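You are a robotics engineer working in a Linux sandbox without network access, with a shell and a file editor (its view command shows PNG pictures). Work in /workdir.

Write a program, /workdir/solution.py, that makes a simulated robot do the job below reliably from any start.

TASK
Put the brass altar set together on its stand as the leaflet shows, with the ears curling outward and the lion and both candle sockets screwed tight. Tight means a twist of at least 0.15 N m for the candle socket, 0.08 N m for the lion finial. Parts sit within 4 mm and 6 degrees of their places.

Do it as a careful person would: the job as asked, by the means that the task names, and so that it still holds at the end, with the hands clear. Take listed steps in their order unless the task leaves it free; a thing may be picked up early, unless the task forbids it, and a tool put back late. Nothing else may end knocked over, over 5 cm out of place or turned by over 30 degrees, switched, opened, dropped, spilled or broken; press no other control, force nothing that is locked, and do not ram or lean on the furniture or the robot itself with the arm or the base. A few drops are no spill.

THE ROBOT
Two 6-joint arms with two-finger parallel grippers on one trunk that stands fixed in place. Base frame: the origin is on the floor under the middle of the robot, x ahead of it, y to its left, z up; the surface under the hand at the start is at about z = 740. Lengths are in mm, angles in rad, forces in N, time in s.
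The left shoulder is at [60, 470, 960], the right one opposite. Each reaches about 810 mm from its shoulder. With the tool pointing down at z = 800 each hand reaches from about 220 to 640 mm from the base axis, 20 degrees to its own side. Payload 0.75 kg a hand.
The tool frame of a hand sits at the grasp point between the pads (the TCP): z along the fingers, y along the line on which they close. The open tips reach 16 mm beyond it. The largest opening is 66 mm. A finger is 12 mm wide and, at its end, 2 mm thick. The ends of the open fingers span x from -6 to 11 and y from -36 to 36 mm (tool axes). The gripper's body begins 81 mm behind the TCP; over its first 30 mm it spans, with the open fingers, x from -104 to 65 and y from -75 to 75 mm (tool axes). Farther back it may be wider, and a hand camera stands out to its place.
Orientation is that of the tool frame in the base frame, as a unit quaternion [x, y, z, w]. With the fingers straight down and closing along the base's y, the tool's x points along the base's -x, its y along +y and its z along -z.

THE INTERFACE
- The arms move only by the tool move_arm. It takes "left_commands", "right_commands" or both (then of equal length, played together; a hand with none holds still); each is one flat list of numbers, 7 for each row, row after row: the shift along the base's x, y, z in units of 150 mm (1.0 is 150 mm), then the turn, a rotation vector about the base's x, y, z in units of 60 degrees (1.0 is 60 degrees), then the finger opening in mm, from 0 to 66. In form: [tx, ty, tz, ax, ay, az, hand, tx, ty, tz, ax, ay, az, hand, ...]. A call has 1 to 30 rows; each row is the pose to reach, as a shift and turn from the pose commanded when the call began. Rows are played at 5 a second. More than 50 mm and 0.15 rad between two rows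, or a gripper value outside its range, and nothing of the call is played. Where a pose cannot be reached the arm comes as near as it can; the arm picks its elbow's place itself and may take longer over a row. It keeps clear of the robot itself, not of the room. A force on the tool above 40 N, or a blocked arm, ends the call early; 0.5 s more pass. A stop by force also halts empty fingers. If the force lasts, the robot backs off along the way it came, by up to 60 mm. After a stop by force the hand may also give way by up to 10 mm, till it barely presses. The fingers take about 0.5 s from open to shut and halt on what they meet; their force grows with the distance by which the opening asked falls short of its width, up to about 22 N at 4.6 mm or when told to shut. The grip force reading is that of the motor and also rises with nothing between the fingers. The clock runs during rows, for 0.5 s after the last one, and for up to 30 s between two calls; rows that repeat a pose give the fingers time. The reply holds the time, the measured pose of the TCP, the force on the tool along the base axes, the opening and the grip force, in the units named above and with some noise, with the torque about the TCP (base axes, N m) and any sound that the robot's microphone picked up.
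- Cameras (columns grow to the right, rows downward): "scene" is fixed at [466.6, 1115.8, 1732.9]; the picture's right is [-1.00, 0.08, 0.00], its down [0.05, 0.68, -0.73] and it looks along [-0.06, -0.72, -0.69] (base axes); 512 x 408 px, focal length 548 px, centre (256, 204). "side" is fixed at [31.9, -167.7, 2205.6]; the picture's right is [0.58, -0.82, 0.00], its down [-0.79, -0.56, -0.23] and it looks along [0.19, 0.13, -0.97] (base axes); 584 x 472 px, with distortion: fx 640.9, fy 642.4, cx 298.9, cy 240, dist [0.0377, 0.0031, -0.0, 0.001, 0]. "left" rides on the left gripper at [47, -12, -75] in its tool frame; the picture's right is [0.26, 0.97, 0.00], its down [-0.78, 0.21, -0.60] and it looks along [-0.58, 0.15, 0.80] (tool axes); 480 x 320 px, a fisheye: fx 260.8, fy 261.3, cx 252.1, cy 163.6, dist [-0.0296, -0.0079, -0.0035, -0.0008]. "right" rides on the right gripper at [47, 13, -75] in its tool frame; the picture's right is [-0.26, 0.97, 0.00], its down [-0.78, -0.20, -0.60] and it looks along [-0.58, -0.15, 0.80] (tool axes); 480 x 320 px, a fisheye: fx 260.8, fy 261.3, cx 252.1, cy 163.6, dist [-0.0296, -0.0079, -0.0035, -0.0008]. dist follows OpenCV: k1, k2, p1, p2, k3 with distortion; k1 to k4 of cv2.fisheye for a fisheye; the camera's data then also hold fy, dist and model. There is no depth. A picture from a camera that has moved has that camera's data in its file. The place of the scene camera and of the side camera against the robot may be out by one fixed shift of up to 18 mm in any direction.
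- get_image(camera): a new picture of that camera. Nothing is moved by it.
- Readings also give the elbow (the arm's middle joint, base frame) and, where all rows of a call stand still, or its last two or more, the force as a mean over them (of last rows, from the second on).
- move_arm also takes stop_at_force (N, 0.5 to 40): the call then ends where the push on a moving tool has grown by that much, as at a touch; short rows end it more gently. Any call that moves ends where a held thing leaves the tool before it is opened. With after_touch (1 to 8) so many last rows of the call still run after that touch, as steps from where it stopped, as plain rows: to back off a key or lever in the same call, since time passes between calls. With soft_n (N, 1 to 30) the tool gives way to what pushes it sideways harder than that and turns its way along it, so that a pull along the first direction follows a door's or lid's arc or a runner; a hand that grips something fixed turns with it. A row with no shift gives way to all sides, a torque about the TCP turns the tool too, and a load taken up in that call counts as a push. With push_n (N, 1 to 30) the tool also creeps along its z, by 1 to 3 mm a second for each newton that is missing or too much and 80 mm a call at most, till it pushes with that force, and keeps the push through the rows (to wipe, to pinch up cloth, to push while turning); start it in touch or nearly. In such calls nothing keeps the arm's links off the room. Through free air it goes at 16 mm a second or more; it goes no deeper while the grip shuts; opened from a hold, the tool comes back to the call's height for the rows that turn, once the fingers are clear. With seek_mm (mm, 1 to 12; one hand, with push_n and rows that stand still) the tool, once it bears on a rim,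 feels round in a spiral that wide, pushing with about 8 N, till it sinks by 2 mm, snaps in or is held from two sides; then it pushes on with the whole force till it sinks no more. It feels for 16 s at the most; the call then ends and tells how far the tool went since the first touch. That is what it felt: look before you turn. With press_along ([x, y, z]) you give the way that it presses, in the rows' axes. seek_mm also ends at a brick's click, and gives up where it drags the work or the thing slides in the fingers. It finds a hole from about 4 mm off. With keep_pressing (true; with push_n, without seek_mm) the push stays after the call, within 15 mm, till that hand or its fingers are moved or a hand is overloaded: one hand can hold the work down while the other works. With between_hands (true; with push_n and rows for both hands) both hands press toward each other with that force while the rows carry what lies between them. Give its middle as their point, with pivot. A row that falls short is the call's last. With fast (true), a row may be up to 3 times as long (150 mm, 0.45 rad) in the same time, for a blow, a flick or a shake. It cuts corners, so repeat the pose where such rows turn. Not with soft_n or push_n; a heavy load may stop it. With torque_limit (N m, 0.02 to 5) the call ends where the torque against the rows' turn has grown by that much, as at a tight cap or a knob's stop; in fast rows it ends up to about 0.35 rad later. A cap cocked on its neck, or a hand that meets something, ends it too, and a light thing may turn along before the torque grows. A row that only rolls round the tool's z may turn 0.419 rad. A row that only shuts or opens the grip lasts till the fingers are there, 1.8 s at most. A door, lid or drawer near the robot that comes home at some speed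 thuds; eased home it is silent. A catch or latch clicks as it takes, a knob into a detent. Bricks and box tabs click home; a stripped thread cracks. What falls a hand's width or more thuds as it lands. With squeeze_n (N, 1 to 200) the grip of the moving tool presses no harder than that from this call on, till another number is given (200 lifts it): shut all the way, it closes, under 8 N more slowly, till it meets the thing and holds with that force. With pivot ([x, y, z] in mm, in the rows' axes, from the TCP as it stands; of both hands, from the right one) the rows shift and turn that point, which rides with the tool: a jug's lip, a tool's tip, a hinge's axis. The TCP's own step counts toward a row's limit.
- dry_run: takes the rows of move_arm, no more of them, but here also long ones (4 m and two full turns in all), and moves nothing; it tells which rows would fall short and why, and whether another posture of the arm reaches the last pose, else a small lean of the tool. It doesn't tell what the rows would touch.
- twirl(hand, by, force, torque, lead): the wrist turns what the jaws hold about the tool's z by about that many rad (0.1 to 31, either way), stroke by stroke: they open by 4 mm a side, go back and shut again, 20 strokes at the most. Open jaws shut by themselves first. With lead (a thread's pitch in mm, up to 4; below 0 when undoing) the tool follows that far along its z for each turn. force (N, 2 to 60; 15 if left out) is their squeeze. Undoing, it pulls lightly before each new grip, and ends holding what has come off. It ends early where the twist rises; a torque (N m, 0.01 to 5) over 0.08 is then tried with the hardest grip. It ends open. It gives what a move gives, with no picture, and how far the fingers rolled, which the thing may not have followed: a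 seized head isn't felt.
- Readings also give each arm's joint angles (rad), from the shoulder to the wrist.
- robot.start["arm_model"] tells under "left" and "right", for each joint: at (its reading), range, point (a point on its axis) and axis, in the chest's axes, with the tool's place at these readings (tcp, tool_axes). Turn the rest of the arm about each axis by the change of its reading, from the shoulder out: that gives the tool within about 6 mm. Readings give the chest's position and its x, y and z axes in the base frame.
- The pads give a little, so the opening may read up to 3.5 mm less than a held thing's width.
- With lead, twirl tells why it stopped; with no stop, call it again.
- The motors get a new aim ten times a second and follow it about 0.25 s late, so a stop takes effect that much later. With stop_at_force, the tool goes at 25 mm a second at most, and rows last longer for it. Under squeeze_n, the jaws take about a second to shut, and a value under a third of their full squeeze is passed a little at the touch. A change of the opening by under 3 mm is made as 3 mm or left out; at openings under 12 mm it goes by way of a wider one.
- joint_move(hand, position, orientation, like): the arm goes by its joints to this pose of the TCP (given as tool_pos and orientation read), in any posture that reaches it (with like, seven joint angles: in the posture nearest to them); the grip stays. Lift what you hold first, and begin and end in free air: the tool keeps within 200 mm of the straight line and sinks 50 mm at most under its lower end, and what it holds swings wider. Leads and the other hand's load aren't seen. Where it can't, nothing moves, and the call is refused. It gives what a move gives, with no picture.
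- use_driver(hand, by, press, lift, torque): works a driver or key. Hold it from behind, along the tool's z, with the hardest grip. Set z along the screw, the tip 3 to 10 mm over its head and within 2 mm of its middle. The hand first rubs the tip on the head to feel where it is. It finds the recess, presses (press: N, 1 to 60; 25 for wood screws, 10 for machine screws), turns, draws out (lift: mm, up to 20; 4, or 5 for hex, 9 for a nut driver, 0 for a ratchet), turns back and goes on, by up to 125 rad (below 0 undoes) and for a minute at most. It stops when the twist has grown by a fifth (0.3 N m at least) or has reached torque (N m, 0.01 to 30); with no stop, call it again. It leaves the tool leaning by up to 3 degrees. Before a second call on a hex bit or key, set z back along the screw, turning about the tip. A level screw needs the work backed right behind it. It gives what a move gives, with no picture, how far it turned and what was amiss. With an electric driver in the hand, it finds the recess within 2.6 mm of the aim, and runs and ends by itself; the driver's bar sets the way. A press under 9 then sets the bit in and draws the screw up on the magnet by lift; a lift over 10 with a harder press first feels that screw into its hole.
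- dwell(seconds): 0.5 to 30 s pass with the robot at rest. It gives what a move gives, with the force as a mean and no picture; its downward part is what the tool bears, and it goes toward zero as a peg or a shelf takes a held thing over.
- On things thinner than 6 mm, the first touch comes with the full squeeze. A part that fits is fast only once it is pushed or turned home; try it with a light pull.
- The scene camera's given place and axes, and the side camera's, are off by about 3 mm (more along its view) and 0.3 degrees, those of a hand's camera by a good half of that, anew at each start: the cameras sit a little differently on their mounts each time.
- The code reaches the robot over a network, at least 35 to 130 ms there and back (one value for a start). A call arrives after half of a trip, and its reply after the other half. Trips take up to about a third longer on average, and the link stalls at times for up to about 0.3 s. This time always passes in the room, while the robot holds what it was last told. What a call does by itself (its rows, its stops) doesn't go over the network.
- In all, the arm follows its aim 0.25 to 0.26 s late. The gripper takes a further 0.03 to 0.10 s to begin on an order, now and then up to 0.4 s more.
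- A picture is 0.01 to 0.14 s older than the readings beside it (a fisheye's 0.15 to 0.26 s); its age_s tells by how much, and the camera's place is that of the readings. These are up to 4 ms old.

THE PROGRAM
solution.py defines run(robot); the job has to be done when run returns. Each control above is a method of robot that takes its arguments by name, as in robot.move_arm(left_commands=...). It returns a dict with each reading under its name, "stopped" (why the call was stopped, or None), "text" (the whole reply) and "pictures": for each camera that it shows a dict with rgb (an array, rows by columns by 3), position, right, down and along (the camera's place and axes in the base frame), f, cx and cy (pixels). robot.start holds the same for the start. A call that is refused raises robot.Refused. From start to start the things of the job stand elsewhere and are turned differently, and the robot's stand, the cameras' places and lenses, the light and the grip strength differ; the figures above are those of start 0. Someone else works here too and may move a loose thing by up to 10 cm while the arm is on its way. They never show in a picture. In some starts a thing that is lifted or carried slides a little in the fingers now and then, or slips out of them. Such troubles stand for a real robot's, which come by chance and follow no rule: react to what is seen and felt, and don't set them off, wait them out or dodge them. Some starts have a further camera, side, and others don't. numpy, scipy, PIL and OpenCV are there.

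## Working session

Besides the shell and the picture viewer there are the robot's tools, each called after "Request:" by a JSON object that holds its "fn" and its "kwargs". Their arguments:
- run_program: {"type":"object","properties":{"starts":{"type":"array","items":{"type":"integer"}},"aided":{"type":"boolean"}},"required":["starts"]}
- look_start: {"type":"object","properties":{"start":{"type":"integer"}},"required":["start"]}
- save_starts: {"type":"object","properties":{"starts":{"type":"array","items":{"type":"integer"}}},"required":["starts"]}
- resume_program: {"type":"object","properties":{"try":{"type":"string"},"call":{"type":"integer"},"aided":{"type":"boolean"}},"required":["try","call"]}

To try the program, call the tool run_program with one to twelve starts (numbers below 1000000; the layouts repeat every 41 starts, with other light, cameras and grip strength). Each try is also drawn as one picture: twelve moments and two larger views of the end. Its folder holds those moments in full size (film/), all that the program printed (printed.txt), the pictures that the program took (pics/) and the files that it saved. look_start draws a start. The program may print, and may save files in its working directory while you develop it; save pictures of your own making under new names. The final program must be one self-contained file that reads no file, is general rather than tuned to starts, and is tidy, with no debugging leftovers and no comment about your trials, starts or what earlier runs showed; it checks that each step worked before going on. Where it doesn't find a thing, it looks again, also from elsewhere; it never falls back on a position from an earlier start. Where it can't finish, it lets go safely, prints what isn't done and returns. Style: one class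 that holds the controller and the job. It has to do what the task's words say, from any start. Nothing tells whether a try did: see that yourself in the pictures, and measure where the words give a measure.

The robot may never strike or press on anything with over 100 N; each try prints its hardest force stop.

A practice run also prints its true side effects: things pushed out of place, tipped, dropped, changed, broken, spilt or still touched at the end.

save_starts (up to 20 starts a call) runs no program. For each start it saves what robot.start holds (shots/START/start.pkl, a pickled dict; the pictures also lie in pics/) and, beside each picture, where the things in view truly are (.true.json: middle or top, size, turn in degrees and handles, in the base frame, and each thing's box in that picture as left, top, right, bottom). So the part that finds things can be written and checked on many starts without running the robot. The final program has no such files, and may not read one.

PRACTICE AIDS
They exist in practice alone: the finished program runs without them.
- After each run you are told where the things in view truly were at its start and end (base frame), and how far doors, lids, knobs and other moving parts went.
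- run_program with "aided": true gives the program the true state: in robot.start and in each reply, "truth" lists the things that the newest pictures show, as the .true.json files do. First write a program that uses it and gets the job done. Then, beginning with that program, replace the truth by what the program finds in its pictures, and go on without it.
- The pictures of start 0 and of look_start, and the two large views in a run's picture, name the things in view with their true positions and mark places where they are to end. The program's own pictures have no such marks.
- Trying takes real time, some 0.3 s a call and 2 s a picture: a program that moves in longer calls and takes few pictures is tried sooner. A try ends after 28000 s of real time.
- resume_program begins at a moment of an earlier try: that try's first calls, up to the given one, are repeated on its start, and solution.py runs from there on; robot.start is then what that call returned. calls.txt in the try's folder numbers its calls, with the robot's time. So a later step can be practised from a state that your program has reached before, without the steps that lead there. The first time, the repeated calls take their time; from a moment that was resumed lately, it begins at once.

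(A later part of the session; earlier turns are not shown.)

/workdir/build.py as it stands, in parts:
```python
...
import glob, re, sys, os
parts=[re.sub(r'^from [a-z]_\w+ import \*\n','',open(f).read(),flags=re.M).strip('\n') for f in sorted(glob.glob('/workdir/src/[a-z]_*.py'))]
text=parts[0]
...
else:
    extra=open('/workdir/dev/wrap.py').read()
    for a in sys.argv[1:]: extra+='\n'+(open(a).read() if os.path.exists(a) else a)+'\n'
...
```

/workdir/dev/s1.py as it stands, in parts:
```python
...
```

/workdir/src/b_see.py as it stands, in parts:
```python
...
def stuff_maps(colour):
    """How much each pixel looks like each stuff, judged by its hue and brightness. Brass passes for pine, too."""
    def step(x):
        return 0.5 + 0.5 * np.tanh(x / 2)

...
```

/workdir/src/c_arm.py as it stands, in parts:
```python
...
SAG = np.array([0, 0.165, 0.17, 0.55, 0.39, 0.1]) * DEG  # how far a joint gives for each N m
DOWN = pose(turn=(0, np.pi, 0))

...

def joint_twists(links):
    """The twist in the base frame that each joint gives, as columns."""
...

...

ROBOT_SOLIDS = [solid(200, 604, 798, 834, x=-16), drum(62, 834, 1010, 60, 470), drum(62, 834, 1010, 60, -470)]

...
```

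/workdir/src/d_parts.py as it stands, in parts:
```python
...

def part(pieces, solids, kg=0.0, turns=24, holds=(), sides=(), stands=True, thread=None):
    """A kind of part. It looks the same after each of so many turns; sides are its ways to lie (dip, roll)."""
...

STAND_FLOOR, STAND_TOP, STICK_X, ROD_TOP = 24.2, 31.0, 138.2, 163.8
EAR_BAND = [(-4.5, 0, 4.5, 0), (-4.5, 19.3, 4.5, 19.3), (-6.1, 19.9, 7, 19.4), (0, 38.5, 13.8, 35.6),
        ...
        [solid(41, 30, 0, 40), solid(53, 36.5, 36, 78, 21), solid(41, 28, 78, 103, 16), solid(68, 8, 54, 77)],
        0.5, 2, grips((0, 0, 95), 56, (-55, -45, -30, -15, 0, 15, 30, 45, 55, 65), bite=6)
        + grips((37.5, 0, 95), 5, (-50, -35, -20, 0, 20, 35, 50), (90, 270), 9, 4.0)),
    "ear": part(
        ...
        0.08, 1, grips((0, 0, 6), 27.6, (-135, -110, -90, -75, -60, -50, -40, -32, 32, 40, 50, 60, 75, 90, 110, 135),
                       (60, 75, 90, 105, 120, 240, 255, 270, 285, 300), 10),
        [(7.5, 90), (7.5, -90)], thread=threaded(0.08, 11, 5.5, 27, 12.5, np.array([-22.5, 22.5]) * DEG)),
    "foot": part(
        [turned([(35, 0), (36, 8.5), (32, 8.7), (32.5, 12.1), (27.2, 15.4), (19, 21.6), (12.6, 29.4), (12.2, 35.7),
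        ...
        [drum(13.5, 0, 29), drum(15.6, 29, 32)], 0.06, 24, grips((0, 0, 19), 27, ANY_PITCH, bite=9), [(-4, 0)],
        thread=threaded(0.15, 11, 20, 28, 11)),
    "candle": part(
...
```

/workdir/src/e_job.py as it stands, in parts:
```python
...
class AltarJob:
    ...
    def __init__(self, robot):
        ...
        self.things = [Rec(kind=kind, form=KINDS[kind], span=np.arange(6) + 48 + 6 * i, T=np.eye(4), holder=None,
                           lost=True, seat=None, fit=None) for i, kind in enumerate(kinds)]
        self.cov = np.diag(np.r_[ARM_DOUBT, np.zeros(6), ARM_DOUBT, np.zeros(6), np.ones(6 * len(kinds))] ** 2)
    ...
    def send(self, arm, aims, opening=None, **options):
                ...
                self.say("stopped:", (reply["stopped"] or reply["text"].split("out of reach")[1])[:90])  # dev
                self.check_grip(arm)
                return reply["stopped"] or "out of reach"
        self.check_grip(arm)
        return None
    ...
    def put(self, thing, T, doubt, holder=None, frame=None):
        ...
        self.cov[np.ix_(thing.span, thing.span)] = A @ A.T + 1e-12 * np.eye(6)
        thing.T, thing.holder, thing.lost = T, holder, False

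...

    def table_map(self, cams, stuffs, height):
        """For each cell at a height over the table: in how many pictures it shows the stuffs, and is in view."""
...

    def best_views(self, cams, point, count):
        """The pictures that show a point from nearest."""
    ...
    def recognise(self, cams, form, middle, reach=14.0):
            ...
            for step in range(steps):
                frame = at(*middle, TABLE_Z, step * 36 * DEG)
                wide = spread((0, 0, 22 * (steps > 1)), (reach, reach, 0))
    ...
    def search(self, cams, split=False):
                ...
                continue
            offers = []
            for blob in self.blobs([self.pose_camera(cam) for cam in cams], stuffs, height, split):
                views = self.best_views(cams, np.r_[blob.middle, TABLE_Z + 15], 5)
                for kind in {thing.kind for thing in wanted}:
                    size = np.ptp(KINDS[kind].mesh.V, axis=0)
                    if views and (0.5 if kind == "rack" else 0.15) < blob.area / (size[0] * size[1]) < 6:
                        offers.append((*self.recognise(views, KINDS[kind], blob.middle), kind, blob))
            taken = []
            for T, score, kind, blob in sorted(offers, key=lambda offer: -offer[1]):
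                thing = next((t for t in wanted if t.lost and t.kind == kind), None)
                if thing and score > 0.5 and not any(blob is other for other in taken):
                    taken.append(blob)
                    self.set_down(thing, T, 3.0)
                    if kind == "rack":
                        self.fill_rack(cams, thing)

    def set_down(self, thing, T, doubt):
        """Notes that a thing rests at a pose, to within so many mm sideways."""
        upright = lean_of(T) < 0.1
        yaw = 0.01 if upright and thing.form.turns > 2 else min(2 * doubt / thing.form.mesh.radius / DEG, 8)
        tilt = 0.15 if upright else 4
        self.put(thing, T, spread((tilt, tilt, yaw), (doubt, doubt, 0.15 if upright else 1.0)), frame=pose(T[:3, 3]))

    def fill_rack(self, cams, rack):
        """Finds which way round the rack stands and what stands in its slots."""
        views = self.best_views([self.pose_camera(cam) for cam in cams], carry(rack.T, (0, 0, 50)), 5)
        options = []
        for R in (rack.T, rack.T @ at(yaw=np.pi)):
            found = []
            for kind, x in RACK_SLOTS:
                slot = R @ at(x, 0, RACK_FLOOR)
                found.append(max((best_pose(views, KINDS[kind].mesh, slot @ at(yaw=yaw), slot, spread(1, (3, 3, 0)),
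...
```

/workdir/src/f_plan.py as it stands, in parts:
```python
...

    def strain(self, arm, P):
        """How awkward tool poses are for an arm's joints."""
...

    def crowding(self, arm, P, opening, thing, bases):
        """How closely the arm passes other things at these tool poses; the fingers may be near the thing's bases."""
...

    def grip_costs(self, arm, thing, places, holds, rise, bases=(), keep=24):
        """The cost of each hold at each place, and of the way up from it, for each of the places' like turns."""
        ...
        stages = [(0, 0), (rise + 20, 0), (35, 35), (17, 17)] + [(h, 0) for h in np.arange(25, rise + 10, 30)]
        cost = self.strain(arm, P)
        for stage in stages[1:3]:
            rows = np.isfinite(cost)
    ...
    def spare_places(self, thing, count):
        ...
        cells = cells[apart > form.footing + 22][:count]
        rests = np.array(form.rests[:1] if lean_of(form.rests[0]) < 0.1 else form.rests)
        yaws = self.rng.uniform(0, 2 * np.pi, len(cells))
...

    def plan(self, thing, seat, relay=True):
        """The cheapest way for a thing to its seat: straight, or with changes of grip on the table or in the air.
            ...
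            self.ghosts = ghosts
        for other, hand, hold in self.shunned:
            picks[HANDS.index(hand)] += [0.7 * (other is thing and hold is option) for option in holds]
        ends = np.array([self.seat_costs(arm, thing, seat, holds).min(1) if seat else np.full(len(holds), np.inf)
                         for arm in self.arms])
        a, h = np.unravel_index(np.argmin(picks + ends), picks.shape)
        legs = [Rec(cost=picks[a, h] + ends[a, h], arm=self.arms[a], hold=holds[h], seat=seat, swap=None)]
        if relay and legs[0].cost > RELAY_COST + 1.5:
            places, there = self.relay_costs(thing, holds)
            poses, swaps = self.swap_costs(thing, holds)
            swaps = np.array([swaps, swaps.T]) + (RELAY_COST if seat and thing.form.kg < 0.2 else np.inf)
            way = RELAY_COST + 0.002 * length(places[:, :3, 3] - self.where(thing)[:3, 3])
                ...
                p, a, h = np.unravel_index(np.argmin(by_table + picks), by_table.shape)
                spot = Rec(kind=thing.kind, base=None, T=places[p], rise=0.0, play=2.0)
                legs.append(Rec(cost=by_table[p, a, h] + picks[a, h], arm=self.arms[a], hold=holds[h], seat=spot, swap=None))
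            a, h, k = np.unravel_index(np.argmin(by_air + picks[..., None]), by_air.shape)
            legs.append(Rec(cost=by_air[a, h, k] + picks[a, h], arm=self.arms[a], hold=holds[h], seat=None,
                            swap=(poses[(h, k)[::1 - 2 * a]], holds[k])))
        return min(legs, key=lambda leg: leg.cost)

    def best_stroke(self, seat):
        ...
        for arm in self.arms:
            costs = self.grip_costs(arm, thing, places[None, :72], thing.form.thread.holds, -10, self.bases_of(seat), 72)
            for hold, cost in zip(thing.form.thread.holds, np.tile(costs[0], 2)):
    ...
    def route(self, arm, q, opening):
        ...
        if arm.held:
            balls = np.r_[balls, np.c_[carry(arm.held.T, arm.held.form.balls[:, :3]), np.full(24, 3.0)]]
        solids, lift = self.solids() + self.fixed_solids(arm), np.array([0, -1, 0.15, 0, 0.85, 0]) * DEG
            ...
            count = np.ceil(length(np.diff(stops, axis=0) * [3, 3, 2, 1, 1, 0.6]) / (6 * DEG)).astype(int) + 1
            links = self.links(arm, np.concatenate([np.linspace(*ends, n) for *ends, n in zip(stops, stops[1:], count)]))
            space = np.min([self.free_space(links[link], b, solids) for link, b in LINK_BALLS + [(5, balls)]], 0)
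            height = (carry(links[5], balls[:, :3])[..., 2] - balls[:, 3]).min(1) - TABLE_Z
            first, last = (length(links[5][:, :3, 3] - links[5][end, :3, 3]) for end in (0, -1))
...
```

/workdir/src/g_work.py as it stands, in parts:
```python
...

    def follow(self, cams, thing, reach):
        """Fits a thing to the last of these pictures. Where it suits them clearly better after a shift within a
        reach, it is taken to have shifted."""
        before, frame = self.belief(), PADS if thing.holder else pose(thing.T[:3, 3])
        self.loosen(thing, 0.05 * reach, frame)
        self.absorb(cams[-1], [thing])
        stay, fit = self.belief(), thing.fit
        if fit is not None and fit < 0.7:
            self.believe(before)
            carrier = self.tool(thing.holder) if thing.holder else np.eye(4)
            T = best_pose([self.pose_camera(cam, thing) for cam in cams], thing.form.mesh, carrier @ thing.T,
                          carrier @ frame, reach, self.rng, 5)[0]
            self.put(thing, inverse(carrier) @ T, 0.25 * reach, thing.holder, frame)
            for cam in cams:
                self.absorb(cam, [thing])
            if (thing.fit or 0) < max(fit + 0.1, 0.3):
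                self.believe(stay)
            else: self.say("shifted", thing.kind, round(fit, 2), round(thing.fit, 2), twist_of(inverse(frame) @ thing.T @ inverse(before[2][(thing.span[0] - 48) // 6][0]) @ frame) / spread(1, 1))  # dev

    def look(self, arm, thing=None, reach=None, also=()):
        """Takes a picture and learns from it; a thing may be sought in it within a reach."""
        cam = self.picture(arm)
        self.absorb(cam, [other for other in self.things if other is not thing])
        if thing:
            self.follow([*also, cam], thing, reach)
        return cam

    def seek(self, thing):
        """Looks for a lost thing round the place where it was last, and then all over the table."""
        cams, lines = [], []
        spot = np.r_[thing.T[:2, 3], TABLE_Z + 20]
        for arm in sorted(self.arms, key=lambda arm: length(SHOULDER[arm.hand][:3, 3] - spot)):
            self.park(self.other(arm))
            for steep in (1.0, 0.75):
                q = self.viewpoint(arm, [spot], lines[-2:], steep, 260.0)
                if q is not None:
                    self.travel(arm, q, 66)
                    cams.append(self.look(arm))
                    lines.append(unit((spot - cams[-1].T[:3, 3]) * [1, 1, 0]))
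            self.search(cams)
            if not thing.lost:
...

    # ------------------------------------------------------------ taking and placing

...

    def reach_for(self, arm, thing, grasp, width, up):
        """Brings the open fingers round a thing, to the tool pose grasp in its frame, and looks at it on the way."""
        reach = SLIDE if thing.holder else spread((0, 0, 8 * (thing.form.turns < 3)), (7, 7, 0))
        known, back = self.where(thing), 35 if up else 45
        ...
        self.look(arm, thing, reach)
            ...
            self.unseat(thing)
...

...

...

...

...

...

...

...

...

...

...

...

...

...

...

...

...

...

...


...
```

View /workdir/v/a.png

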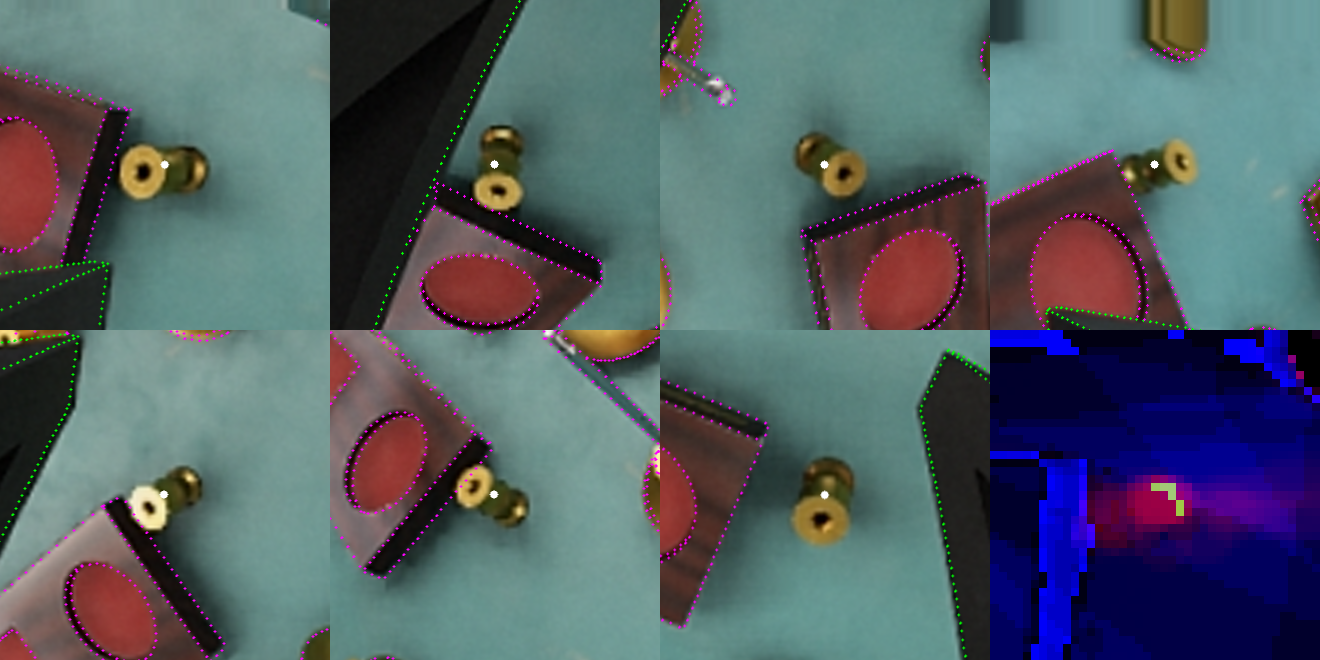

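```bash
cd /workdir && cat > dev/ed.py <<'EOF'
A,B,C,D,E,F,G=['/workdir/src/'+f for f in 'a_geom.py b_see.py c_arm.py d_parts.py e_job.py f_plan.py g_work.py'.split()]
def sub(p,a,b,n=1):
    s=open(p).read(); assert s.count(a)>=1,(p,a); open(p,'w').write(s.replace(a,b) if n==0 else s.replace(a,b,n))
def swap(p,first,until,new):
    """Replaces the text from first up to (not including) until."""
    s=open(p).read(); i=s.index(first); j=len(s) if until is None else s.index(until,i+1); open(p,'w').write(s[:i]+new+s[j:])
EOF
cd dev && python - <<'EOF'
from ed import *
# ---- arm
sub(C,'''ROBOT_SOLIDS = [solid(200, 604, 798, 834, x=-16), drum(62, 834, 1010, 60, 470), drum(62, 834, 1010, 60, -470)]''',
'''ROBOT_SOLIDS = [solid(200, 604, 798, 834, x=-16), solid(140, 350, 834, 1500, x=-60),
                drum(62, 834, 1010, 60, 470), drum(62, 834, 1010, 60, -470)]''')
sub(C,'''def joint_twists(links):''','''def wrist_lead(q):
    """How far the wrist is in front of the shoulder's upright axis."""
    return 300 * (np.sin(q[..., 1]) + np.sin(q[..., 1] + q[..., 2])) + LINKS[2, 0] * np.cos(q[..., 1])


def joint_twists(links):''')
# ---- parts
swap(D,'def part(','STAND_FLOOR,','''def part(pieces, solids, kg=0.0, turns=24, holds=(), sides=(), stands=True, thread=None, drags=()):
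    """A kind of part. It looks the same after each of so many turns; sides are its ways to lie (dip, roll), and
    drags are holds that only serve to slide it along the table."""
    shape = mesh(pieces)
    holds = [hold for hold in holds if clearance(hold.T, GRIPPER_BALLS, solids) > 4]
    spots = np.r_[shape.V, shape.V[shape.Q].mean(1)]
    balls, apart = [], np.full(len(spots), np.inf)
    while len(balls) < 20 or apart.max() > 16 and len(balls) < 70:
        balls.append(np.r_[spots[apart.argmax()], 3.0])
        apart = np.minimum(apart, length(spots - balls[-1][:3]))
    rests = [np.eye(4)] * stands + [lying(shape, *side) for side in sides]
    return Rec(mesh=shape, solids=solids, kg=kg, turns=turns, holds=holds, drags=holds + list(drags), thread=thread,
               balls=np.array(balls), rests=rests, footing=length(carry(rests[0], shape.V)[:, :2]).max())


def threaded(twist, press, height, width, bite, flats=None):
    """A part that is tight at a twist (N m). It is pressed down (N, at first and at most) and turned by a grip at a
    height, at best with the fingers on flats at these angles."""
    return Rec(twist=twist, press=press, flats=flats,
               holds=grips((0, 0, height), width, (0, 8, 15, 25, 35, 45, 55, -8, -15, -25, -35, -45), bite=bite))


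''')
sub(D,'''        0.5, 2, grips((0, 0, 95), 56, (-55, -45, -30, -15, 0, 15, 30, 45, 55, 65), bite=6)
        + grips((37.5, 0, 95), 5, (-50, -35, -20, 0, 20, 35, 50), (90, 270), 9, 4.0)),''','''        0.5, 2, grips((0, 0, 95), 56, (-55, -45, -30, -15, 0, 15, 30, 45, 55, 65), bite=6),
        drags=grips((37.5, 0, 95), 5, (-60, -50, -35, -20, 0, 20, 35, 50, 60), (90, 270), 9, 1.0)
        + grips((61, 0, 67), 16, (30, 45, 60, 75), (180,), 11, 1.0)),''')
sub(D,'''                       (60, 75, 90, 105, 120, 240, 255, 270, 285, 300), 10),
        [(7.5, 90), (7.5, -90)], thread=threaded(0.08, 11, 5.5,''','''                       (60, 75, 90, 105, 120, 240, 255, 270, 285, 300), 10)
        + grips((0, 0, 5.5), 26, (-45, -30, -15, 0, 15, 30, 45, 60), (-22.5, 22.5, 157.5, 202.5), 12.5),
        [(7.5, 90), (7.5, -90)], thread=threaded(0.08, (11, 14), 5.5,''')
sub(D,'threaded(0.15, 11, 20, 28, 11)','threaded(0.15, (10, 28), 20, 28, 11)')
# ---- job: motion
sub(E,"lost=True, seat=None, fit=None)","lost=True, seat=None, fit=None, missed=0)")
sub(E,'''  # dev
                self.check_grip(arm)
''','''  # dev
                if arm.held and "left the tool" in reply["text"]:
                    self.note(self.robot.dwell(seconds=1.0))
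                self.check_grip(arm)
''')
# ---- job: finding
swap(E,'    def table_map(','    def best_views(','''    def ground(self, spots):
        """The height of the table, or of the stand on it, at some spots."""
        stand = self.things[0]
        local = carry(inverse(stand.T), np.concatenate([spots, 0 * spots[..., :1]], -1))
        return TABLE_Z + STAND_TOP * ((abs(local[..., :2]) < (190, 58)).all(-1) & (not stand.lost))

    def table_map(self, cams, stuffs, height):
        """For each cell at a height over the ground: in how many pictures it shows the stuffs, and is in view."""
        points = np.concatenate([GRID, self.ground(GRID)[..., None] + height], -1)
        like, free = np.zeros((2, len(cams), *GRID.shape[:2]), np.float32)
        for k, cam in enumerate(cams):
            X = carry(inverse(cam.T), points)
            uv = project(cam, X)
            free[k] = open_at(cam, uv) & (length(X) < 2.6 * (cam.T[2, 3] - TABLE_Z))
            like[k] = sum(stuff_at(cam, stuff, uv) for stuff in stuffs) * free[k]
        likely = like.sum(0) > 0.25 * free.sum(0)
        for k, cam in enumerate(cams):
            asked = likely & (free[k] > 0)
            X = carry(inverse(cam.T), points[asked])
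            depth, stuff = first_hit(cam.bodies[2:], unit(X))
            free[k][asked] = (depth > length(X)) & ~np.isin(stuff, stuffs)
        return (like * free).sum(0), free.sum(0)

    def blobs(self, cams, stuffs, height, split):
        """Middle and area of each patch of some stuffs that no known thing accounts for, or of each of its lobes."""
        shown, seen = self.table_map(cams, stuffs, height)
        mask = ndimage.binary_opening(shown > (0.5 if split else 0.62) * seen + 0.1, np.ones((2, 2)))
        labels, count = ndimage.label(mask)
        if split and count:
            depth = ndimage.gaussian_filter(ndimage.distance_transform_edt(mask), 1.0)
            peaks, count = ndimage.label(mask & (depth == ndimage.maximum_filter(depth, 5)))
            labels = peaks[tuple(ndimage.distance_transform_edt(peaks == 0, return_indices=True)[1])] * mask
        found = [GRID[labels == k] for k in range(1, count + 1)]
        return [Rec(middle=cells.mean(0), area=len(cells) * CELL ** 2) for cells in found if len(cells) > 6]

''')
sub(E,"frame = at(*middle, TABLE_Z, step * 36 * DEG)","frame = at(*middle, self.ground(middle), step * 36 * DEG)")
swap(E,'            offers = []\n','    def set_down(','''            offers = []
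            for blob in self.blobs([self.pose_camera(cam) for cam in cams], stuffs, height, split):
                blob.views = self.best_views(cams, np.r_[blob.middle, self.ground(blob.middle) + 15], 5)
                for kind in sorted({thing.kind for thing in wanted}):
                    size = np.ptp(KINDS[kind].mesh.V, axis=0)
                    if blob.views and (0.5 if kind == "rack" else 0.15) < blob.area / (size[0] * size[1]) < 6:
                        offers.append((*self.recognise(blob.views, KINDS[kind], blob.middle), kind, blob))
            for T, score, kind, blob in sorted(offers, key=lambda offer: -offer[1]):
                thing = next((t for t in wanted if t.lost and t.kind == kind), None)
                if thing and score > 0.4 and blob.views and self.confirm(blob.views, thing, T):
                    blob.views = []
                    if kind == "rack":
                        self.fill_rack(cams, thing)

    def confirm(self, cams, thing, T):
        """Takes a lost thing to rest at about a pose, if the edges in these pictures bear that out."""
        before = self.belief()
        self.set_down(thing, T, 3.0)
        for cam in cams:
            self.absorb(cam, [thing])
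        thing.lost = self.borne_out(cams, thing) < 0.3
        T = thing.T
        self.believe(before)
        if not thing.lost:
            self.set_down(thing, T, 2.0)
        return not thing.lost

    def borne_out(self, cams, thing):
        return np.mean([support(self.pose_camera(cam, thing), thing.form.mesh, self.where(thing)) for cam in cams])

''')
sub(E,"thing.T, thing.holder, thing.lost = T, holder, False","thing.T, thing.holder, thing.lost, thing.missed = T, holder, False, 0")
# ---- planning
swap(F,'    def strain(','    def crowding(','''    def strain(self, arm, P, load=0.0):
        """How awkward tool poses are for an arm's joints, and for its shoulder's motor under a load."""
        q = self.joints(arm, P)
        ends = (ramp(q - LOWER, *MARGINS[0]) + ramp(UPPER - q, *MARGINS[1])).sum(-1) + ramp(wrist_lead(q), 65, 100)
        if load > 0.2:
            ends = ends + ramp(SHOULDER_LIMIT - weight_torques(q, load)[..., 1], 0.4, 1.8)
        return 1.5 * ends + 2 * ramp(q[..., 4], 7 * DEG, 28 * DEG) + 0.15 * q[..., 3] ** 2 + 0.03 * q[..., 5] ** 2

''')
sub(C,"DOWN = pose(","SHOULDER_LIMIT = 12.2  # N m of weight that the shoulder's motor just lifts\nDOWN = pose(")
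sub(F,"def grip_costs(self, arm, thing, places, holds, rise, bases=(), keep=24):","def grip_costs(self, arm, thing, places, holds, rise, bases=(), keep=24, lifted=True):")
sub(F,"        cost = self.strain(arm, P)\n        for stage in stages[1:3]:","        cost = self.strain(arm, P, thing.form.kg * lifted)\n        for stage in stages[1:3]:")
sub(F,"rests = np.array(form.rests[:1] if lean_of(form.rests[0]) < 0.1 else form.rests)","rests = np.array(form.rests[:3 if form.turns == 1 else 1])")
sub(F,'''    def plan(self, thing, seat, relay=True):''','''    def slide_leg(self, thing, ends):
        """The best way to drag a heavy thing straight along the table, to where it can be lifted."""
        form, count = thing.form, 400
        moves = at(*self.rng.uniform(-260, 260, (2, count)), 0, self.rng.normal(0, 15, count) * DEG)
        places = about(pose(thing.T[:3, 3]), moves) @ thing.T
        ways = np.array([between(thing.T, place, np.linspace(0, 1, 16)) for place in places])
        cells = np.rint((ways[:, -1, :2, 3] - GRID[0, 0]) / (2 * CELL)).astype(int)
        space = self.free_space(ways[:, 1:], form.balls, self.solids([thing]) + ROBOT_SOLIDS).min(1)
        keep = (space > 5) & (self.bare[tuple(np.clip(cells, 0, np.array(self.bare.shape) - 1).T)] > 45)
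        ways, turns = ways[keep], at(yaw=np.arange(form.turns) * 2 * np.pi / form.turns)
        onward = np.min([self.grip_costs(arm, thing, ways[:, -1, None] @ turns, form.holds, 15).min(2)
                         + np.minimum(end, RELAY_COST + 2) for arm, end in zip(self.arms, ends)], (0, 2))
        onward += (RELAY_COST + ramp(space[keep], 5, 20) + 0.005 * length(moves[keep, :3, 3])
                   + 2 * abs(yaw_of(moves[keep])))
        legs = [Rec(cost=np.inf)]
        for arm, turn in itertools.product(self.arms, turns):
            costs = self.grip_costs(arm, thing, ways[:, ::5] @ turn, form.drags, -10, lifted=False).max(2)
            costs += onward[:, None] + [hold.cost + self.shun(thing, arm, hold) for hold in form.drags]
            for p, h in np.argwhere(costs <= costs.min(initial=1e3))[:1]:
                legs.append(Rec(cost=costs[p, h], arm=arm, hold=form.drags[h], slide=(turn, ways[p, -1])))
        return min(legs, key=lambda leg: leg.cost)

    def shun(self, thing, arm, hold):
        """The cost of a grip for the times that it has failed."""
        return 0.7 * sum(entry[0] is thing and entry[1] is arm and entry[2] is hold for entry in self.shunned)

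    def plan(self, thing, seat, relay=True):''')
sub(F,'''        for other, hand, hold in self.shunned:
            picks[HANDS.index(hand)] += [0.7 * (other is thing and hold is option) for option in holds]
''','''        picks += [[self.shun(thing, arm, hold) for hold in holds] for arm in self.arms]
''')
sub(F,"hold=holds[h], seat=seat, swap=None)]","hold=holds[h], seat=seat)]")
sub(F,'''rise=0.0, play=2.0)
                legs.append(Rec(cost=by_table[p, a, h] + picks[a, h], arm=self.arms[a], hold=holds[h], seat=spot, swap=None))''','''rise=0.0, play=2.0, rest=0.0)
                legs.append(Rec(cost=by_table[p, a, h] + picks[a, h], arm=self.arms[a], hold=holds[h], seat=spot))''')
sub(F,'''hold=holds[h], seat=None,
                            swap=(poses[(h, k)[::1 - 2 * a]], holds[k])))
''','''hold=holds[h],
                            swap=(poses[(h, k)[::1 - 2 * a]], holds[k])))
            if thing.form.kg > 0.2 and not (thing.holder or thing.seat) and lean_of(thing.T) < 0.1:
                legs.append(self.slide_leg(thing, ends))
''')
sub(F,"-10, self.bases_of(seat), 72)","-10, self.bases_of(seat), 72)")
sub(F,"np.c_[carry(arm.held.T, arm.held.form.balls[:, :3]), np.full(24, 3.0)]]","np.c_[carry(arm.held.T, arm.held.form.balls[:, :3]), arm.held.form.balls[:, 3]]]")
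sub(F,'''            links = self.links(arm, np.concatenate([np.linspace(*ends, n) for *ends, n in zip(stops, stops[1:], count)]))
            space = np.min([self.free_space(links[link], b, solids) for link, b in LINK_BALLS + [(5, balls)]], 0)
''','''            way = np.concatenate([np.linspace(*ends, n) for *ends, n in zip(stops, stops[1:], count)])
            links = self.links(arm, way)
            space = np.min([self.free_space(links[link], b, solids) for link, b in LINK_BALLS + [(5, balls)]]
                           + [wrist_lead(way) - 45], 0)
''')
EOF
cd .. && python - <<'EOF'
import sys; sys.path.insert(0,'/workdir/dev')
from ed import *
swap(G,'    def follow(','    # ------------------------------------------------------------ taking','''    def follow(self, cams, thing, reach):
        """Fits a thing to the last of these pictures. Where they bear it out clearly better after a shift within a
        reach, it is taken to have shifted. Notes how well they bear it out."""
        before, frame, start = self.belief(), PADS if thing.holder else pose(thing.T[:3, 3]), thing.T
        self.loosen([thing], 0.02 * SLIDE * bool(thing.holder) if reach is None else 0.07 * reach, frame)
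        self.absorb(cams[-1], [thing])
        stay = thing.proof = self.borne_out(cams, thing)
        if reach is None or stay > (0.9 if thing.holder else 0.55):
            return
        best = self.belief()
        self.believe(before)
        carrier, shape = self.tool(thing.holder) if thing.holder else np.eye(4), thing.form.mesh
        poses = [best_pose([self.pose_camera(cam, thing) for cam in cams], shape, carrier @ start, carrier @ frame, reach,
                           self.rng, 5)[0]]
        poses += [raised(carrier @ start, share * reach[5]) for share in (-1.4, -0.9, -0.45, 0.5, 1.1) if reach[5] > 2]
        poses += [carrier @ about(frame, pose(turn=(0, side * reach[1], 0))) @ start for side in (-0.5, 0.5) if thing.holder]
        for T in poses:
            self.believe(before)
            self.put(thing, inverse(carrier) @ T, np.minimum(0.2 * reach, spread(3, 1.5)), thing.holder, frame)
            for cam in cams:
                self.absorb(cam, [thing])
            proof = self.borne_out(cams, thing)
            if proof > max(stay + 0.1 + 0.13 / len(cams), thing.proof, 0.25):
                thing.proof, best = proof, self.belief()
        self.believe(best)
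        if thing.proof > stay: self.say("shifted", thing.kind, round(stay, 2), round(thing.proof, 2), twist_of(inverse(frame) @ thing.T @ inverse(start) @ frame) / spread(1, 1))  # dev

    def look(self, arm, thing=None, reach=None, also=()):
        """Takes a picture and learns from it; a thing may be sought in it within a reach. A loose thing that several
        pictures in a row don't show has been moved."""
        cam = self.picture(arm)
        self.absorb(cam, [other for other in self.things if other is not thing])
        if thing:
            self.follow([*also, cam], thing, reach)
        for other in self.things[1:]:
            if not (other is thing or other.lost or other.holder or other.seat or other.fit is None):
                other.missed = (other.missed + 1) * (other.fit < 0.15 and self.borne_out([cam], other) < 0.1)
                if other.missed > 2:
                    self.lose(other)
        return cam

    def lose(self, thing):
        """Notes that a thing isn't where it was. The rack and what stands in it are lost together."""
        self.say("lost", thing.kind, thing.T[:3, 3])  # dev
        rack = self.all_of("rack")[0]
        racked = [rack] + [other for other in self.things[2:] if not (other.lost or other.holder or rack.lost)
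                           and (abs(carry(inverse(rack.T), other.T[:3, 3])) < (100, 20, 12)).all()]
        for other in racked if any(thing is other for other in racked) else [thing]:
            other.lost = True
        self.unseat(thing)

    def seek(self, thing):
        """Looks for a lost thing round the place where it was last, and then all over the table."""
        cams, lines = [], []
        spot = np.r_[thing.T[:2, 3], TABLE_Z + 20]
        for arm in sorted(self.arms, key=lambda arm: length(SHOULDER[arm.hand][:3, 3] - spot)):
            self.park(self.other(arm))
            for steep in (1.0, 0.75, 0.75):
                q = self.viewpoint(arm, [spot], lines[-2:], steep, 260.0) if spot[0] else None
                if q is not None:
                    self.travel(arm, q, 66)
                    cams.append(self.look(arm))
                    lines.append(unit((spot - cams[-1].T[:3, 3]) * [1, 1, 0]))
            if self.found(cams, thing):
                return
        for arm in self.arms[::-1]:
            self.park(self.other(arm))
            for q in SURVEY * MIRROR[arm.hand]:
                self.travel(arm, q, 66)
                cams.append(self.look(arm))
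            if self.found(cams, thing):
                return
        raise RuntimeError(f"the {thing.kind} isn't to be seen")

    def found(self, cams, thing):
        for split in (False, True):
            if cams and thing.lost:
                self.search(cams, split)
        if not thing.lost: self.say("found", thing.kind, thing.T[:3, 3], "lean", round(lean_of(thing.T) / DEG))  # dev
        return not thing.lost

''')
sub(E,"fit=None, missed=0)","fit=None, proof=0.0, missed=0)")
swap(G,'    def reach_for(','    def shut(','''    def reach_for(self, arm, thing, grasp, width, up):
        """Brings the open fingers round a thing, to the tool pose grasp in its frame, and looks at it on the way."""
        reach = spread((0, 0, 15 * (thing.form.turns < 3)), (12, 12, 0))
        reach = SLIDE if thing.holder else 0.3 * reach if thing.seat else reach
        known, back = self.where(thing), 35 if up else 45
        self.travel(arm, self.joints(arm, raised(known @ grasp, up, back)), opening_for(width))
        self.look(arm, thing, reach)
        self.say("near", thing.kind, round(thing.proof, 2), thing.fit and round(thing.fit, 2), "moved", twist_of(inverse(known) @ self.where(thing)) / spread(1, 1))  # dev
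        if not thing.holder and thing.fit is not None and thing.proof + 0.5 * thing.fit < 0.35:
            self.lose(thing)
            raise RuntimeError(f"the {thing.kind} is no longer where it was")
        self.settle(arm, raised(self.where(thing) @ grasp, up, back), 2.5)
        arm.way_out = [(up, back)]
        self.move(arm, self.where(thing) @ grasp, speed=10.0)
        self.look(arm, thing, 0.4 * reach)
        self.say("at", round(thing.proof, 2), "off", twist_of(inverse(self.where(thing) @ grasp) @ self.tool(arm)) / spread(1, 1))  # dev
        self.settle(arm, self.where(thing) @ grasp, 1.0, 2)

''')
sub(G,"self.shunned.append((thing, arm.hand, hold))","self.shunned.append((thing, arm, hold))")
sub(G,'self.say("held", thing.fit and round(thing.fit, 2)','self.say("held", round(thing.proof, 2)')
sub(G,'self.say("taken", thing.fit and round(thing.fit, 2)','self.say("taken", round(thing.proof, 2)')
sub(G,'''    def hand_over(''','''    def slide(self, arm, thing, hold, turn, place):
        """Drags a thing to another place on the table, with most of its weight on the hand."""
        self.park(self.other(arm))
        self.shunned.append((thing, arm, hold))
        self.reach_for(arm, thing, turn @ hold.T, hold.width, 35)
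        self.shut(arm, thing, hold)
        start, grasp = self.tool(arm), inverse(thing.T) @ self.tool(arm)
        arm.press = -6.0 * thing.form.kg
        self.line(arm, raised(start, 2), raised(place @ grasp, 2), speed=8.0, learn=False)
        self.say("slid", twist_of(inverse(place) @ self.tool(arm) @ inverse(grasp)) / spread(1, 1), "F", arm.force, "gap", arm.gap)  # dev
        arm.press, end = 0.0, self.tool(arm)
        self.line(arm, raised(end, start[2, 3] - end[2, 3] - 1), speed=5.0, learn=False)
        self.fingers(arm, opening_for(hold.width))
        T = self.tool(arm) @ inverse(grasp)
        self.set_down(thing, at(*T[:2, 3], TABLE_Z, yaw_of(T)), 4.0)
        self.leave(arm)
        self.look(arm, thing, spread((0, 0, 20), (15, 15, 0)))
        self.say("dragged", round(thing.proof, 2), twist_of(inverse(place) @ thing.T) / spread(1, 1))  # dev
        self.shunned.pop()

    def hand_over(''')
swap(G,'    def align(','    # ------------------------------------------------------------ screwing','''    def align(self, arm, seat, target, lines):
        """Brings the held thing just over its seat's mouth, while the other hand watches from the side, across
        the lines of sight that have been used."""
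        thing, viewer = arm.held, self.other(arm)
        self.look(arm, thing, SLIDE)
        self.settle(arm, target(seat.rise + 7), 1.5, 2)
        own = self.look(arm, thing)
        foot = self.where(thing)[:3, 3]
        points = [foot + 4 * UP, foot - 11 * UP, carry(self.where(thing), thing.form.mesh.middle)]
        lines += [] if lines else [unit(foot - own.T[:3, 3])]
        q = self.viewpoint(viewer, points, lines[-2:], 0.3) if seat.base else None
        if q is not None:
            self.travel(viewer, q, 66)
            before, proof = self.offset(thing, seat), thing.proof  # dev
            cam = self.look(viewer, thing, SLIDE, [own])
            lines.append(unit(foot - cam.T[:3, 3]))
            self.say("view", round(proof, 2), round(thing.proof, 2), length(foot - cam.T[:3, 3]).round(), "cos", (lines[-1] @ lines[0]).round(2), "changed", self.offset(thing, seat) - before)  # dev
        for attempt in range(6):
            self.move(arm, target(seat.rise + 10), target(seat.rise + 3), speed=5.0, rest=3)
            self.look(arm if q is None or attempt % 2 else viewer, thing)
            self.say("hover", self.offset(thing, seat) - seat.rise * UP, "lean", (lean_of(self.where(thing)) / DEG).round(1))  # dev
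            tilt = lean_of(inverse(self.goal(seat)) @ self.where(thing))
            if length(self.offset(thing, seat)[:2]) < seat.play * (1 + 0.1 * attempt) and tilt < (1.3 + 0.2 * attempt) * DEG:
                break

    def place(self, arm, seat):
        """Sets the held thing into its seat, or down on the table."""
        thing, lines = arm.held, []
        hold = Rec(T=inverse(thing.T), width=arm.hold.width)
        turn = self.turns_at(seat, thing)[self.seat_costs(arm, thing, seat, [hold])[0].argmin()]

        def target(height):
            return raised(self.goal(seat) @ turn @ inverse(thing.T), height)

        def lowered(height, speed, within):
            self.line(arm, target(height), speed=speed, learn=False)
            self.jog(seat)
            self.look(arm, thing, SLIDE)
            tell("lowered")  # dev
            return not seat.base or self.offset(thing, seat)[2] < within

        def tell(what):  # dev
            self.say(what, "off", twist_of(inverse(self.goal(seat) @ turn) @ self.where(thing)) / spread(1, 1), "F", arm.force, "proof", round(thing.proof, 2))  # dev

        self.park(self.other(arm))
        self.travel(arm, self.joints(arm, target(seat.rise + 20)))
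        depth = seat.rise - seat.rest
        for attempt in range(4):
            arm.way_out = [(max(25, seat.rise + 15), 0)]
            self.align(arm, seat, target, lines)
            if lowered(seat.rise - min(9, depth + 3), 3.0, seat.rise - min(4, depth / 2)):
                self.park(self.other(arm))
                if depth < 7 or any(lowered(-push, 8.0, 3.0) for push in (3, 8)):
                    break
            self.line(arm, target(seat.rise + 8), speed=6.0, learn=False)
        else:
            arm.way_out = [(20, 0)]
            raise RuntimeError(f"the {thing.kind} doesn't go in")
        self.let_go(arm, seat)
        arm.way_out = [(35, 35)]
        self.leave(arm)
        self.look(arm, thing, spread(6, 6))
        tell("left")  # dev
        arm.way_out = [(seat.rise - 30, 0)] * (seat.rise > 30)
        self.leave(arm)
        if seat.base:
            seat.done = self.sits(seat, arm) and not thing.form.thread

    def let_go(self, arm, seat):
        """Opens the fingers. A thing that is in its seat comes to rest there, within its play."""
        thing, T, doubt = arm.held, self.where(arm.held), spread(2, 1.5)
        if seat.base:
            goal, aside = self.goal(seat), self.offset(thing, seat)[:2]
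            T = at(*goal[:2, 3] + aside / max(1, length(aside) / 1.5), goal[2, 3] + seat.rest, yaw_of(T))
            tilt = 1.5 if thing.kind in ("ear", "candle") else 0.2
            thing.seat, seat.thing, doubt = seat, thing, spread((tilt, tilt, 1.5 * (thing.form.turns < 3)), (0.9, 0.9, 0.4))
        arm.held = None
        self.put(thing, T, doubt, frame=pose(T[:3, 3]))
        self.jog(seat)
        self.fingers(arm, opening_for(arm.hold.width))

    def jog(self, seat):
        """Allows that the things under a seat have been pushed about in their play, together and singly."""
        bases = self.bases_of(seat)
        for base in bases:
            self.loosen([base], spread((0.03, 0.03, 0.2 * (base.form.turns < 3)), (0.2, 0.2, 0.03)))
        stack = sorted((base for base in bases if base.kind != "stand"), key=lambda base: base.T[2, 3])
        if stack:
            self.loosen(stack, spread((0.15, 0.15, 0.6 * (stack[0].form.turns < 3)), (0.5, 0.5, 0.03)))

    def sits(self, seat, arm):
        """Whether a part is seen to sit in its seat. In doubt, a hand looks at it from elsewhere."""
        thing, lines = seat.thing, []
        for _ in range(3):
            offset = self.offset(thing, seat)
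            if thing.proof > 0.2 and length(offset[:2]) < 3.5 and offset[2] < seat.rest + 3 and lean_of(thing.T) < 5 * DEG:
                return True
            middle = carry(thing.T, thing.form.mesh.middle)
            q = self.viewpoint(arm, [middle + 4 * UP + 20 * unit(arm.mount[:3, 3]) * 0], lines, 0.5)
            if q is not None and len(lines) < 2:
                self.travel(arm, q, 66)
                lines.append(unit(middle - self.look(arm, thing, spread(6, 6)).T[:3, 3]))
                self.say("checked", thing.kind, round(thing.proof, 2), self.offset(thing, seat), round(lean_of(thing.T) / DEG, 1))  # dev
        if thing.proof < 0.2:
            self.lose(thing)
        return False

''')
sub(G,"q = self.viewpoint(arm, [middle + 4 * UP + 20 * unit(arm.mount[:3, 3]) * 0], lines, 0.5)","q = self.viewpoint(arm, [carry(thing.T, thing.form.mesh.V.max(0) * UP)], lines, 0.5)")
swap(G,'    def stroke(','    # ------------------------------------------------------------ the job','''    def stroke(self, arm, thing, span, drags, late, steps):
        """Turns a gripped part by up to an angle while pressing on it. Late on its thread it goes in small steps, so
        many at first and whenever the twist rises. Drags collects the wrist's twists while the part runs freely.
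        Returns the angle, and whether the part took a firm twist."""
        thread, axis, turned, twists, firm = thing.form.thread, pose(thing.T[:3, 3]), 0.0, [0.0, 0.0], False
        start = self.tool(arm)[2, 3]
        while span - turned > 3 * DEG and not firm:
            arm.press = min(thread.press[0] + 3 * sum(twist > 0.08 for twist in twists), thread.press[1])
            if steps:
                stopped, angle = self.turn(arm, axis, 3.5 * DEG, 12.0, rest=1)
            else:
                stopped, angle = self.turn(arm, axis, min(span - turned, 180 * DEG), 38.0, rest=1,
                                           torque_limit=0.07 if late else 0.2)
            along = -self.tool(arm)[:3, 2]
            turned += angle
            twists.append((arm.torque @ along - np.median(drags)) / along[2])
            firm = twists[-1] > 0.45 or min(twists[-3:]) > thread.twist + 0.09
            self.say("turned", round(turned / DEG), "twist", round(twists[-1], 2), "F", arm.force[2], "gap", arm.gap, "z", round(self.tool(arm)[2, 3] - axis[2, 3], 1))  # dev
            if (stopped and "torque" not in stopped or arm.gap < thread.holds[0].width - 5
                    or self.tool(arm)[2, 3] < start - 6):
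                break
            if not stopped and not steps and not late:
                drags.append(arm.torque @ along)
            steps = 3 if stopped or twists[-1] > 0.07 else max(steps - 1, 0)
        arm.press = 0.0
        self.play(arm, arm.q[None], learn=False, rest=1)
        return turned, firm

    def screw(self, seat):
        """Screws the part that stands on its thread down, stroke by stroke, until it takes a firm twist, and does so
        again at once with a new grip."""
        thing, thread = seat.thing, seat.thing.form.thread
        arm, hold, yaws = self.best_stroke(seat)
        self.say("screw", arm.hand, "pitch", np.round(lean_of(hold.T @ DOWN) / DEG), "span", round((yaws[0] - yaws[-1]) / DEG))  # dev
        self.park(self.other(arm))
        drags, total, firm, reach = [0.1], 0.0, 0, spread((0, 0, 25 * (thing.form.turns < 3)), (2, 2, 2))
        while firm < 2:
            if total > 2 * np.pi * (seat.rest + 3):
                raise RuntimeError(f"the {thing.kind} doesn't get tight")
            first = 0
            if thread.flats is not None:
                off = abs(wrap(yaws[:-6, None] - yaw_of(thing.T) - thread.flats, np.pi)).min(1)
                first = np.argmin(np.maximum(off, 8 * DEG) + 0.12 * (yaws[0] - yaws[:-6]))
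            poses = pose(thing.T[:3, 3]) @ at(yaw=yaws) @ hold.T
            if total:
                way = self.joints(arm, poses[first:max(last, first) + 1][::-1])
                self.swing(arm, way, 42.0)
                self.look(arm, thing, reach)
                self.say("stroke", "off", self.offset(thing, seat), "yaw", round(yaw_of(thing.T) / DEG), "total", round(total / DEG), "proof", round(thing.proof, 2))  # dev
                self.settle(arm, pose(thing.T[:3, 3]) @ at(yaw=yaws[first]) @ hold.T, 1.2, 2)
            else:
                self.reach_for(arm, thing, inverse(thing.T) @ poses[first], hold.width + 2, 35)
            self.shut(arm, thing, hold)
            height = self.offset(thing, seat)[2]
            angle, took = self.stroke(arm, thing, yaws[first] - yaws[-1], drags, height < 1.7, 5 * firm)
            firm = (firm * (angle < 50 * DEG) + 1) * took
            self.fingers(arm, opening_for(hold.width + 2), 2)
            total, last = total + max(angle, 20 * DEG), min(first + int(angle / (5 * DEG)), len(yaws) - 1)
            thing.T = raised(thing.T, -min(angle / (2 * np.pi), max(height, 0))) @ at(yaw=-angle * (thing.form.turns < 3))
            self.loosen([thing], spread((0.2, 0.2, 8 * (thing.form.turns < 3)), (0.5, 0.5, 0.25)))
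            self.jog(seat)
        self.leave(arm)
        self.look(arm, thing, reach)
        self.say("tight", "total", round(total / DEG), "off", self.offset(thing, seat), "yaw", round(yaw_of(thing.T) / DEG))  # dev
        seat.done = self.sits(seat, arm) and self.offset(thing, seat)[2] < 2

''')
swap(G,'    def next_leg(','    def hemmed_in(','''    def next_leg(self, seats):
        """A thing for one of these seats, which are for one kind of part, and its first leg."""
        things = [thing for thing in self.all_of(seats[0].kind) if not (thing.seat and thing.seat.done or thing.lost)]
        legs = [[self.plan(thing, seat, relay=False) for seat in seats] for thing in things]
        pairings = [list(zip(range(len(things)), order)) for order in itertools.permutations(range(len(seats)))]
        pairs = min(pairings, key=lambda pairs: sum(min(legs[t][s].cost, 12) for t, s in pairs))
        t, s = min(pairs, key=lambda pair: (not things[pair[0]].holder, not things[pair[0]].seat,
                                            legs[pair[0]][pair[1]].cost))
        return things[t], self.plan(things[t], seats[s]) if legs[t][s].cost > RELAY_COST + 1.5 else legs[t][s]

    def carry_out(self, thing, leg):
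        """Takes a thing along a leg of its way, unless it sits so in the fingers that the leg needs a new plan."""
        if leg.cost == np.inf:
            raise RuntimeError(f"no hand can bring the {thing.kind} to its place")
        self.say("leg", thing.kind, leg.arm.hand, "cost", round(leg.cost, 2), "pitch", np.round(lean_of(leg.hold.T @ DOWN) / DEG), "width", leg.hold.width, "swap" if hasattr(leg, "swap") else "slide" if hasattr(leg, "slide") else "relay" if leg.seat.base is None else "")  # dev
        if hasattr(leg, "slide"):
            return self.slide(leg.arm, thing, leg.hold, *leg.slide)
        picked = not thing.holder
        if picked:
            self.pick(leg.arm, thing, leg.hold)
        if hasattr(leg, "swap"):
            return self.hand_over(leg.arm, *leg.swap)
        hold = Rec(T=inverse(thing.T), width=leg.hold.width)
        if not picked or self.seat_costs(leg.arm, thing, leg.seat, [hold]).min() < leg.cost + 2:
            self.place(leg.arm, leg.seat)

''')
swap(G,'    def step(','def run(','''    def step(self):
        """Does the next piece of the job."""
        kind = next(seat.kind for seat in self.seats if not seat.done)
        seats = [seat for seat in self.seats if seat.kind == kind and not seat.done]
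        held = next((arm.held for arm in self.arms if arm.held), None)
        needed = {seat.kind for seat in self.seats if not seat.done}
        lost = [thing for thing in self.things if thing.lost and thing.kind in needed]
        loose = [seat for seat in seats if seat.thing and seat.thing.form.thread
                 and length(self.offset(seat.thing, seat)[:2]) < 3.5]
        self.mark(kind)  # dev
        if held:
            self.carry_out(*(self.next_leg(seats) if held.kind == kind else (held, self.plan(held, None))))
        elif lost:
            self.seek(lost[0])
        elif loose:
            self.screw(loose[0])
        else:
            self.carry_out(*(kind in ("burner", "foot") and self.hemmed_in() or self.next_leg(seats)))

    def recover(self):
        """Brings the hands out of where something went wrong."""
        for arm in self.arms:
            arm.press = 0.0
            if not arm.held and arm.opening < 1:
                self.fingers(arm, opening_for(max(arm.gap, arm.hold.width if arm.hold else 0)))
            self.leave(arm)

    def work(self):
        if self.room is None:
            self.study(self.survey())
        mishaps = 0
        while mishaps < MISHAPS and not all(seat.done for seat in self.seats):
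            try:
                self.step()
            except RuntimeError as mishap:
                print(f"Trying again: {mishap}.")
                mishaps += 1
                self.recover()
        for arm in self.arms:
            self.park(arm)


''')
EOF
python build.py; cd dev;  export OMP_NUM_THREADS=1; (python s1.py 021_start4 021_start0 021_start2 021_start3 011_start1 > /tmp/a.txt & python s1.py 021_start6 021_start7 011_start17 014_start12 014_start19 > /tmp/b.txt; wait); cat /tmp/a.txt /tmp/b.txt | grep -v support
```

```text
1997 lines
021_start4 shift [-0.1  2.8] dyaw 0.38  bur:2.2 ear:0.7 ear:0.9 lid:1.1 foo:1.4 foo:1.4 bal:1.5 bal:2.3 cat:1.4 cat:2.2 sle:1.8 sle:1.4 soc:1.5 soc:348.3 can:1.3 can:1.4 23s
021_start0 shift [-9.5  7.7] dyaw 0.57  bur:4.2 ear:4.0 ear:4.2 lid:3.6 foo:2.1 foo:5.0 bal:4.8 bal:7.1 cat:2.9 cat:6.7 sle:3.4 sle:4.4 soc:2.5 soc:170.9 can:3.0 can:5.5 25s
021_start2 shift [-2.1  3.1] dyaw -0.11  bur:1.1 ear:1.5 ear:1.6 lid:0.8 foo:0.8 foo:1.0 bal:0.4 bal:1.0 cat:0.7 cat:1.1 sle:0.1 sle:1.1 soc:435.2 soc:0.2 can:1.0 can:1.1 25s
021_start3 shift [-0.2  2. ] dyaw -0.34  bur:0.4 ear:0.4 ear:0.7 lid:0.9 foo:1.1 foo:0.4 bal:0.8 bal:0.2 cat:1.1 cat:1.4 sle:0.7 sle:1.0 soc:321.5 soc:0.9 can:0.2 can:0.7 24s
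011_start1 shift [-4.4  1. ] dyaw 0.37  bur:0.7 ear:1.6 ear:1.1 lid:1.4 foo:0.5 foo:1.1 bal:0.7 bal:1.4 cat:1.0 cat:0.7 sle:0.4 sle:0.5 soc:0.5 soc:366.5 can:1.4 can:1.1 25s
021_start6 shift [-2.1  1.1] dyaw -0.30  bur:1.4 ear:1.3 ear:1.0 lid:1.3 foo:0.7 foo:0.6 bal:0.6 bal:1.6 cat:0.9 cat:1.2 sle:0.7 sle:0.7 soc:0.9 soc:270.8 can:0.4 can:1.5 23s
021_start7 shift [-2.7 -0.2] dyaw 0.10  bur:1.3 ear:0.9 ear:0.9 lid:0.7 foo:1.0 foo:0.6 bal:1.1 bal:1.2 cat:0.5 cat:0.8 sle:0.6 sle:0.3 soc:441.1 soc:1.9 can:0.2 can:0.4 25s
011_start17 shift [-4.1 -1.5] dyaw 0.19  bur:2.0 ear:2.5 ear:2.0 lid:1.3 foo:0.1 foo:2.0 bal:2.1 bal:1.2 cat:2.0 cat:1.3 sle:1.9 sle:1.9 soc:438.2 soc:1.1 can:1.7 can:2.0 25s
014_start12 shift [2.2 3.3] dyaw 0.25  bur:1.1 ear:0.7 ear:1.3 lid:1.3 foo:1.7 foo:1.0 bal:0.3 bal:1.3 cat:0.7 cat:1.5 sle:1.1 sle:1.3 soc:350.6 soc:0.7 can:0.8 can:1.0 23s
014_start19 shift [1.  1.6] dyaw 0.11  bur:0.8 ear:0.5 ear:0.6 lid:0.8 foo:0.8 foo:0.8 bal:0.9 bal:1.2 cat:0.8 cat:1.1 sle:0.4 sle:1.3 soc:1.4 soc:307.6 can:0.7 can:0.8 24s
```

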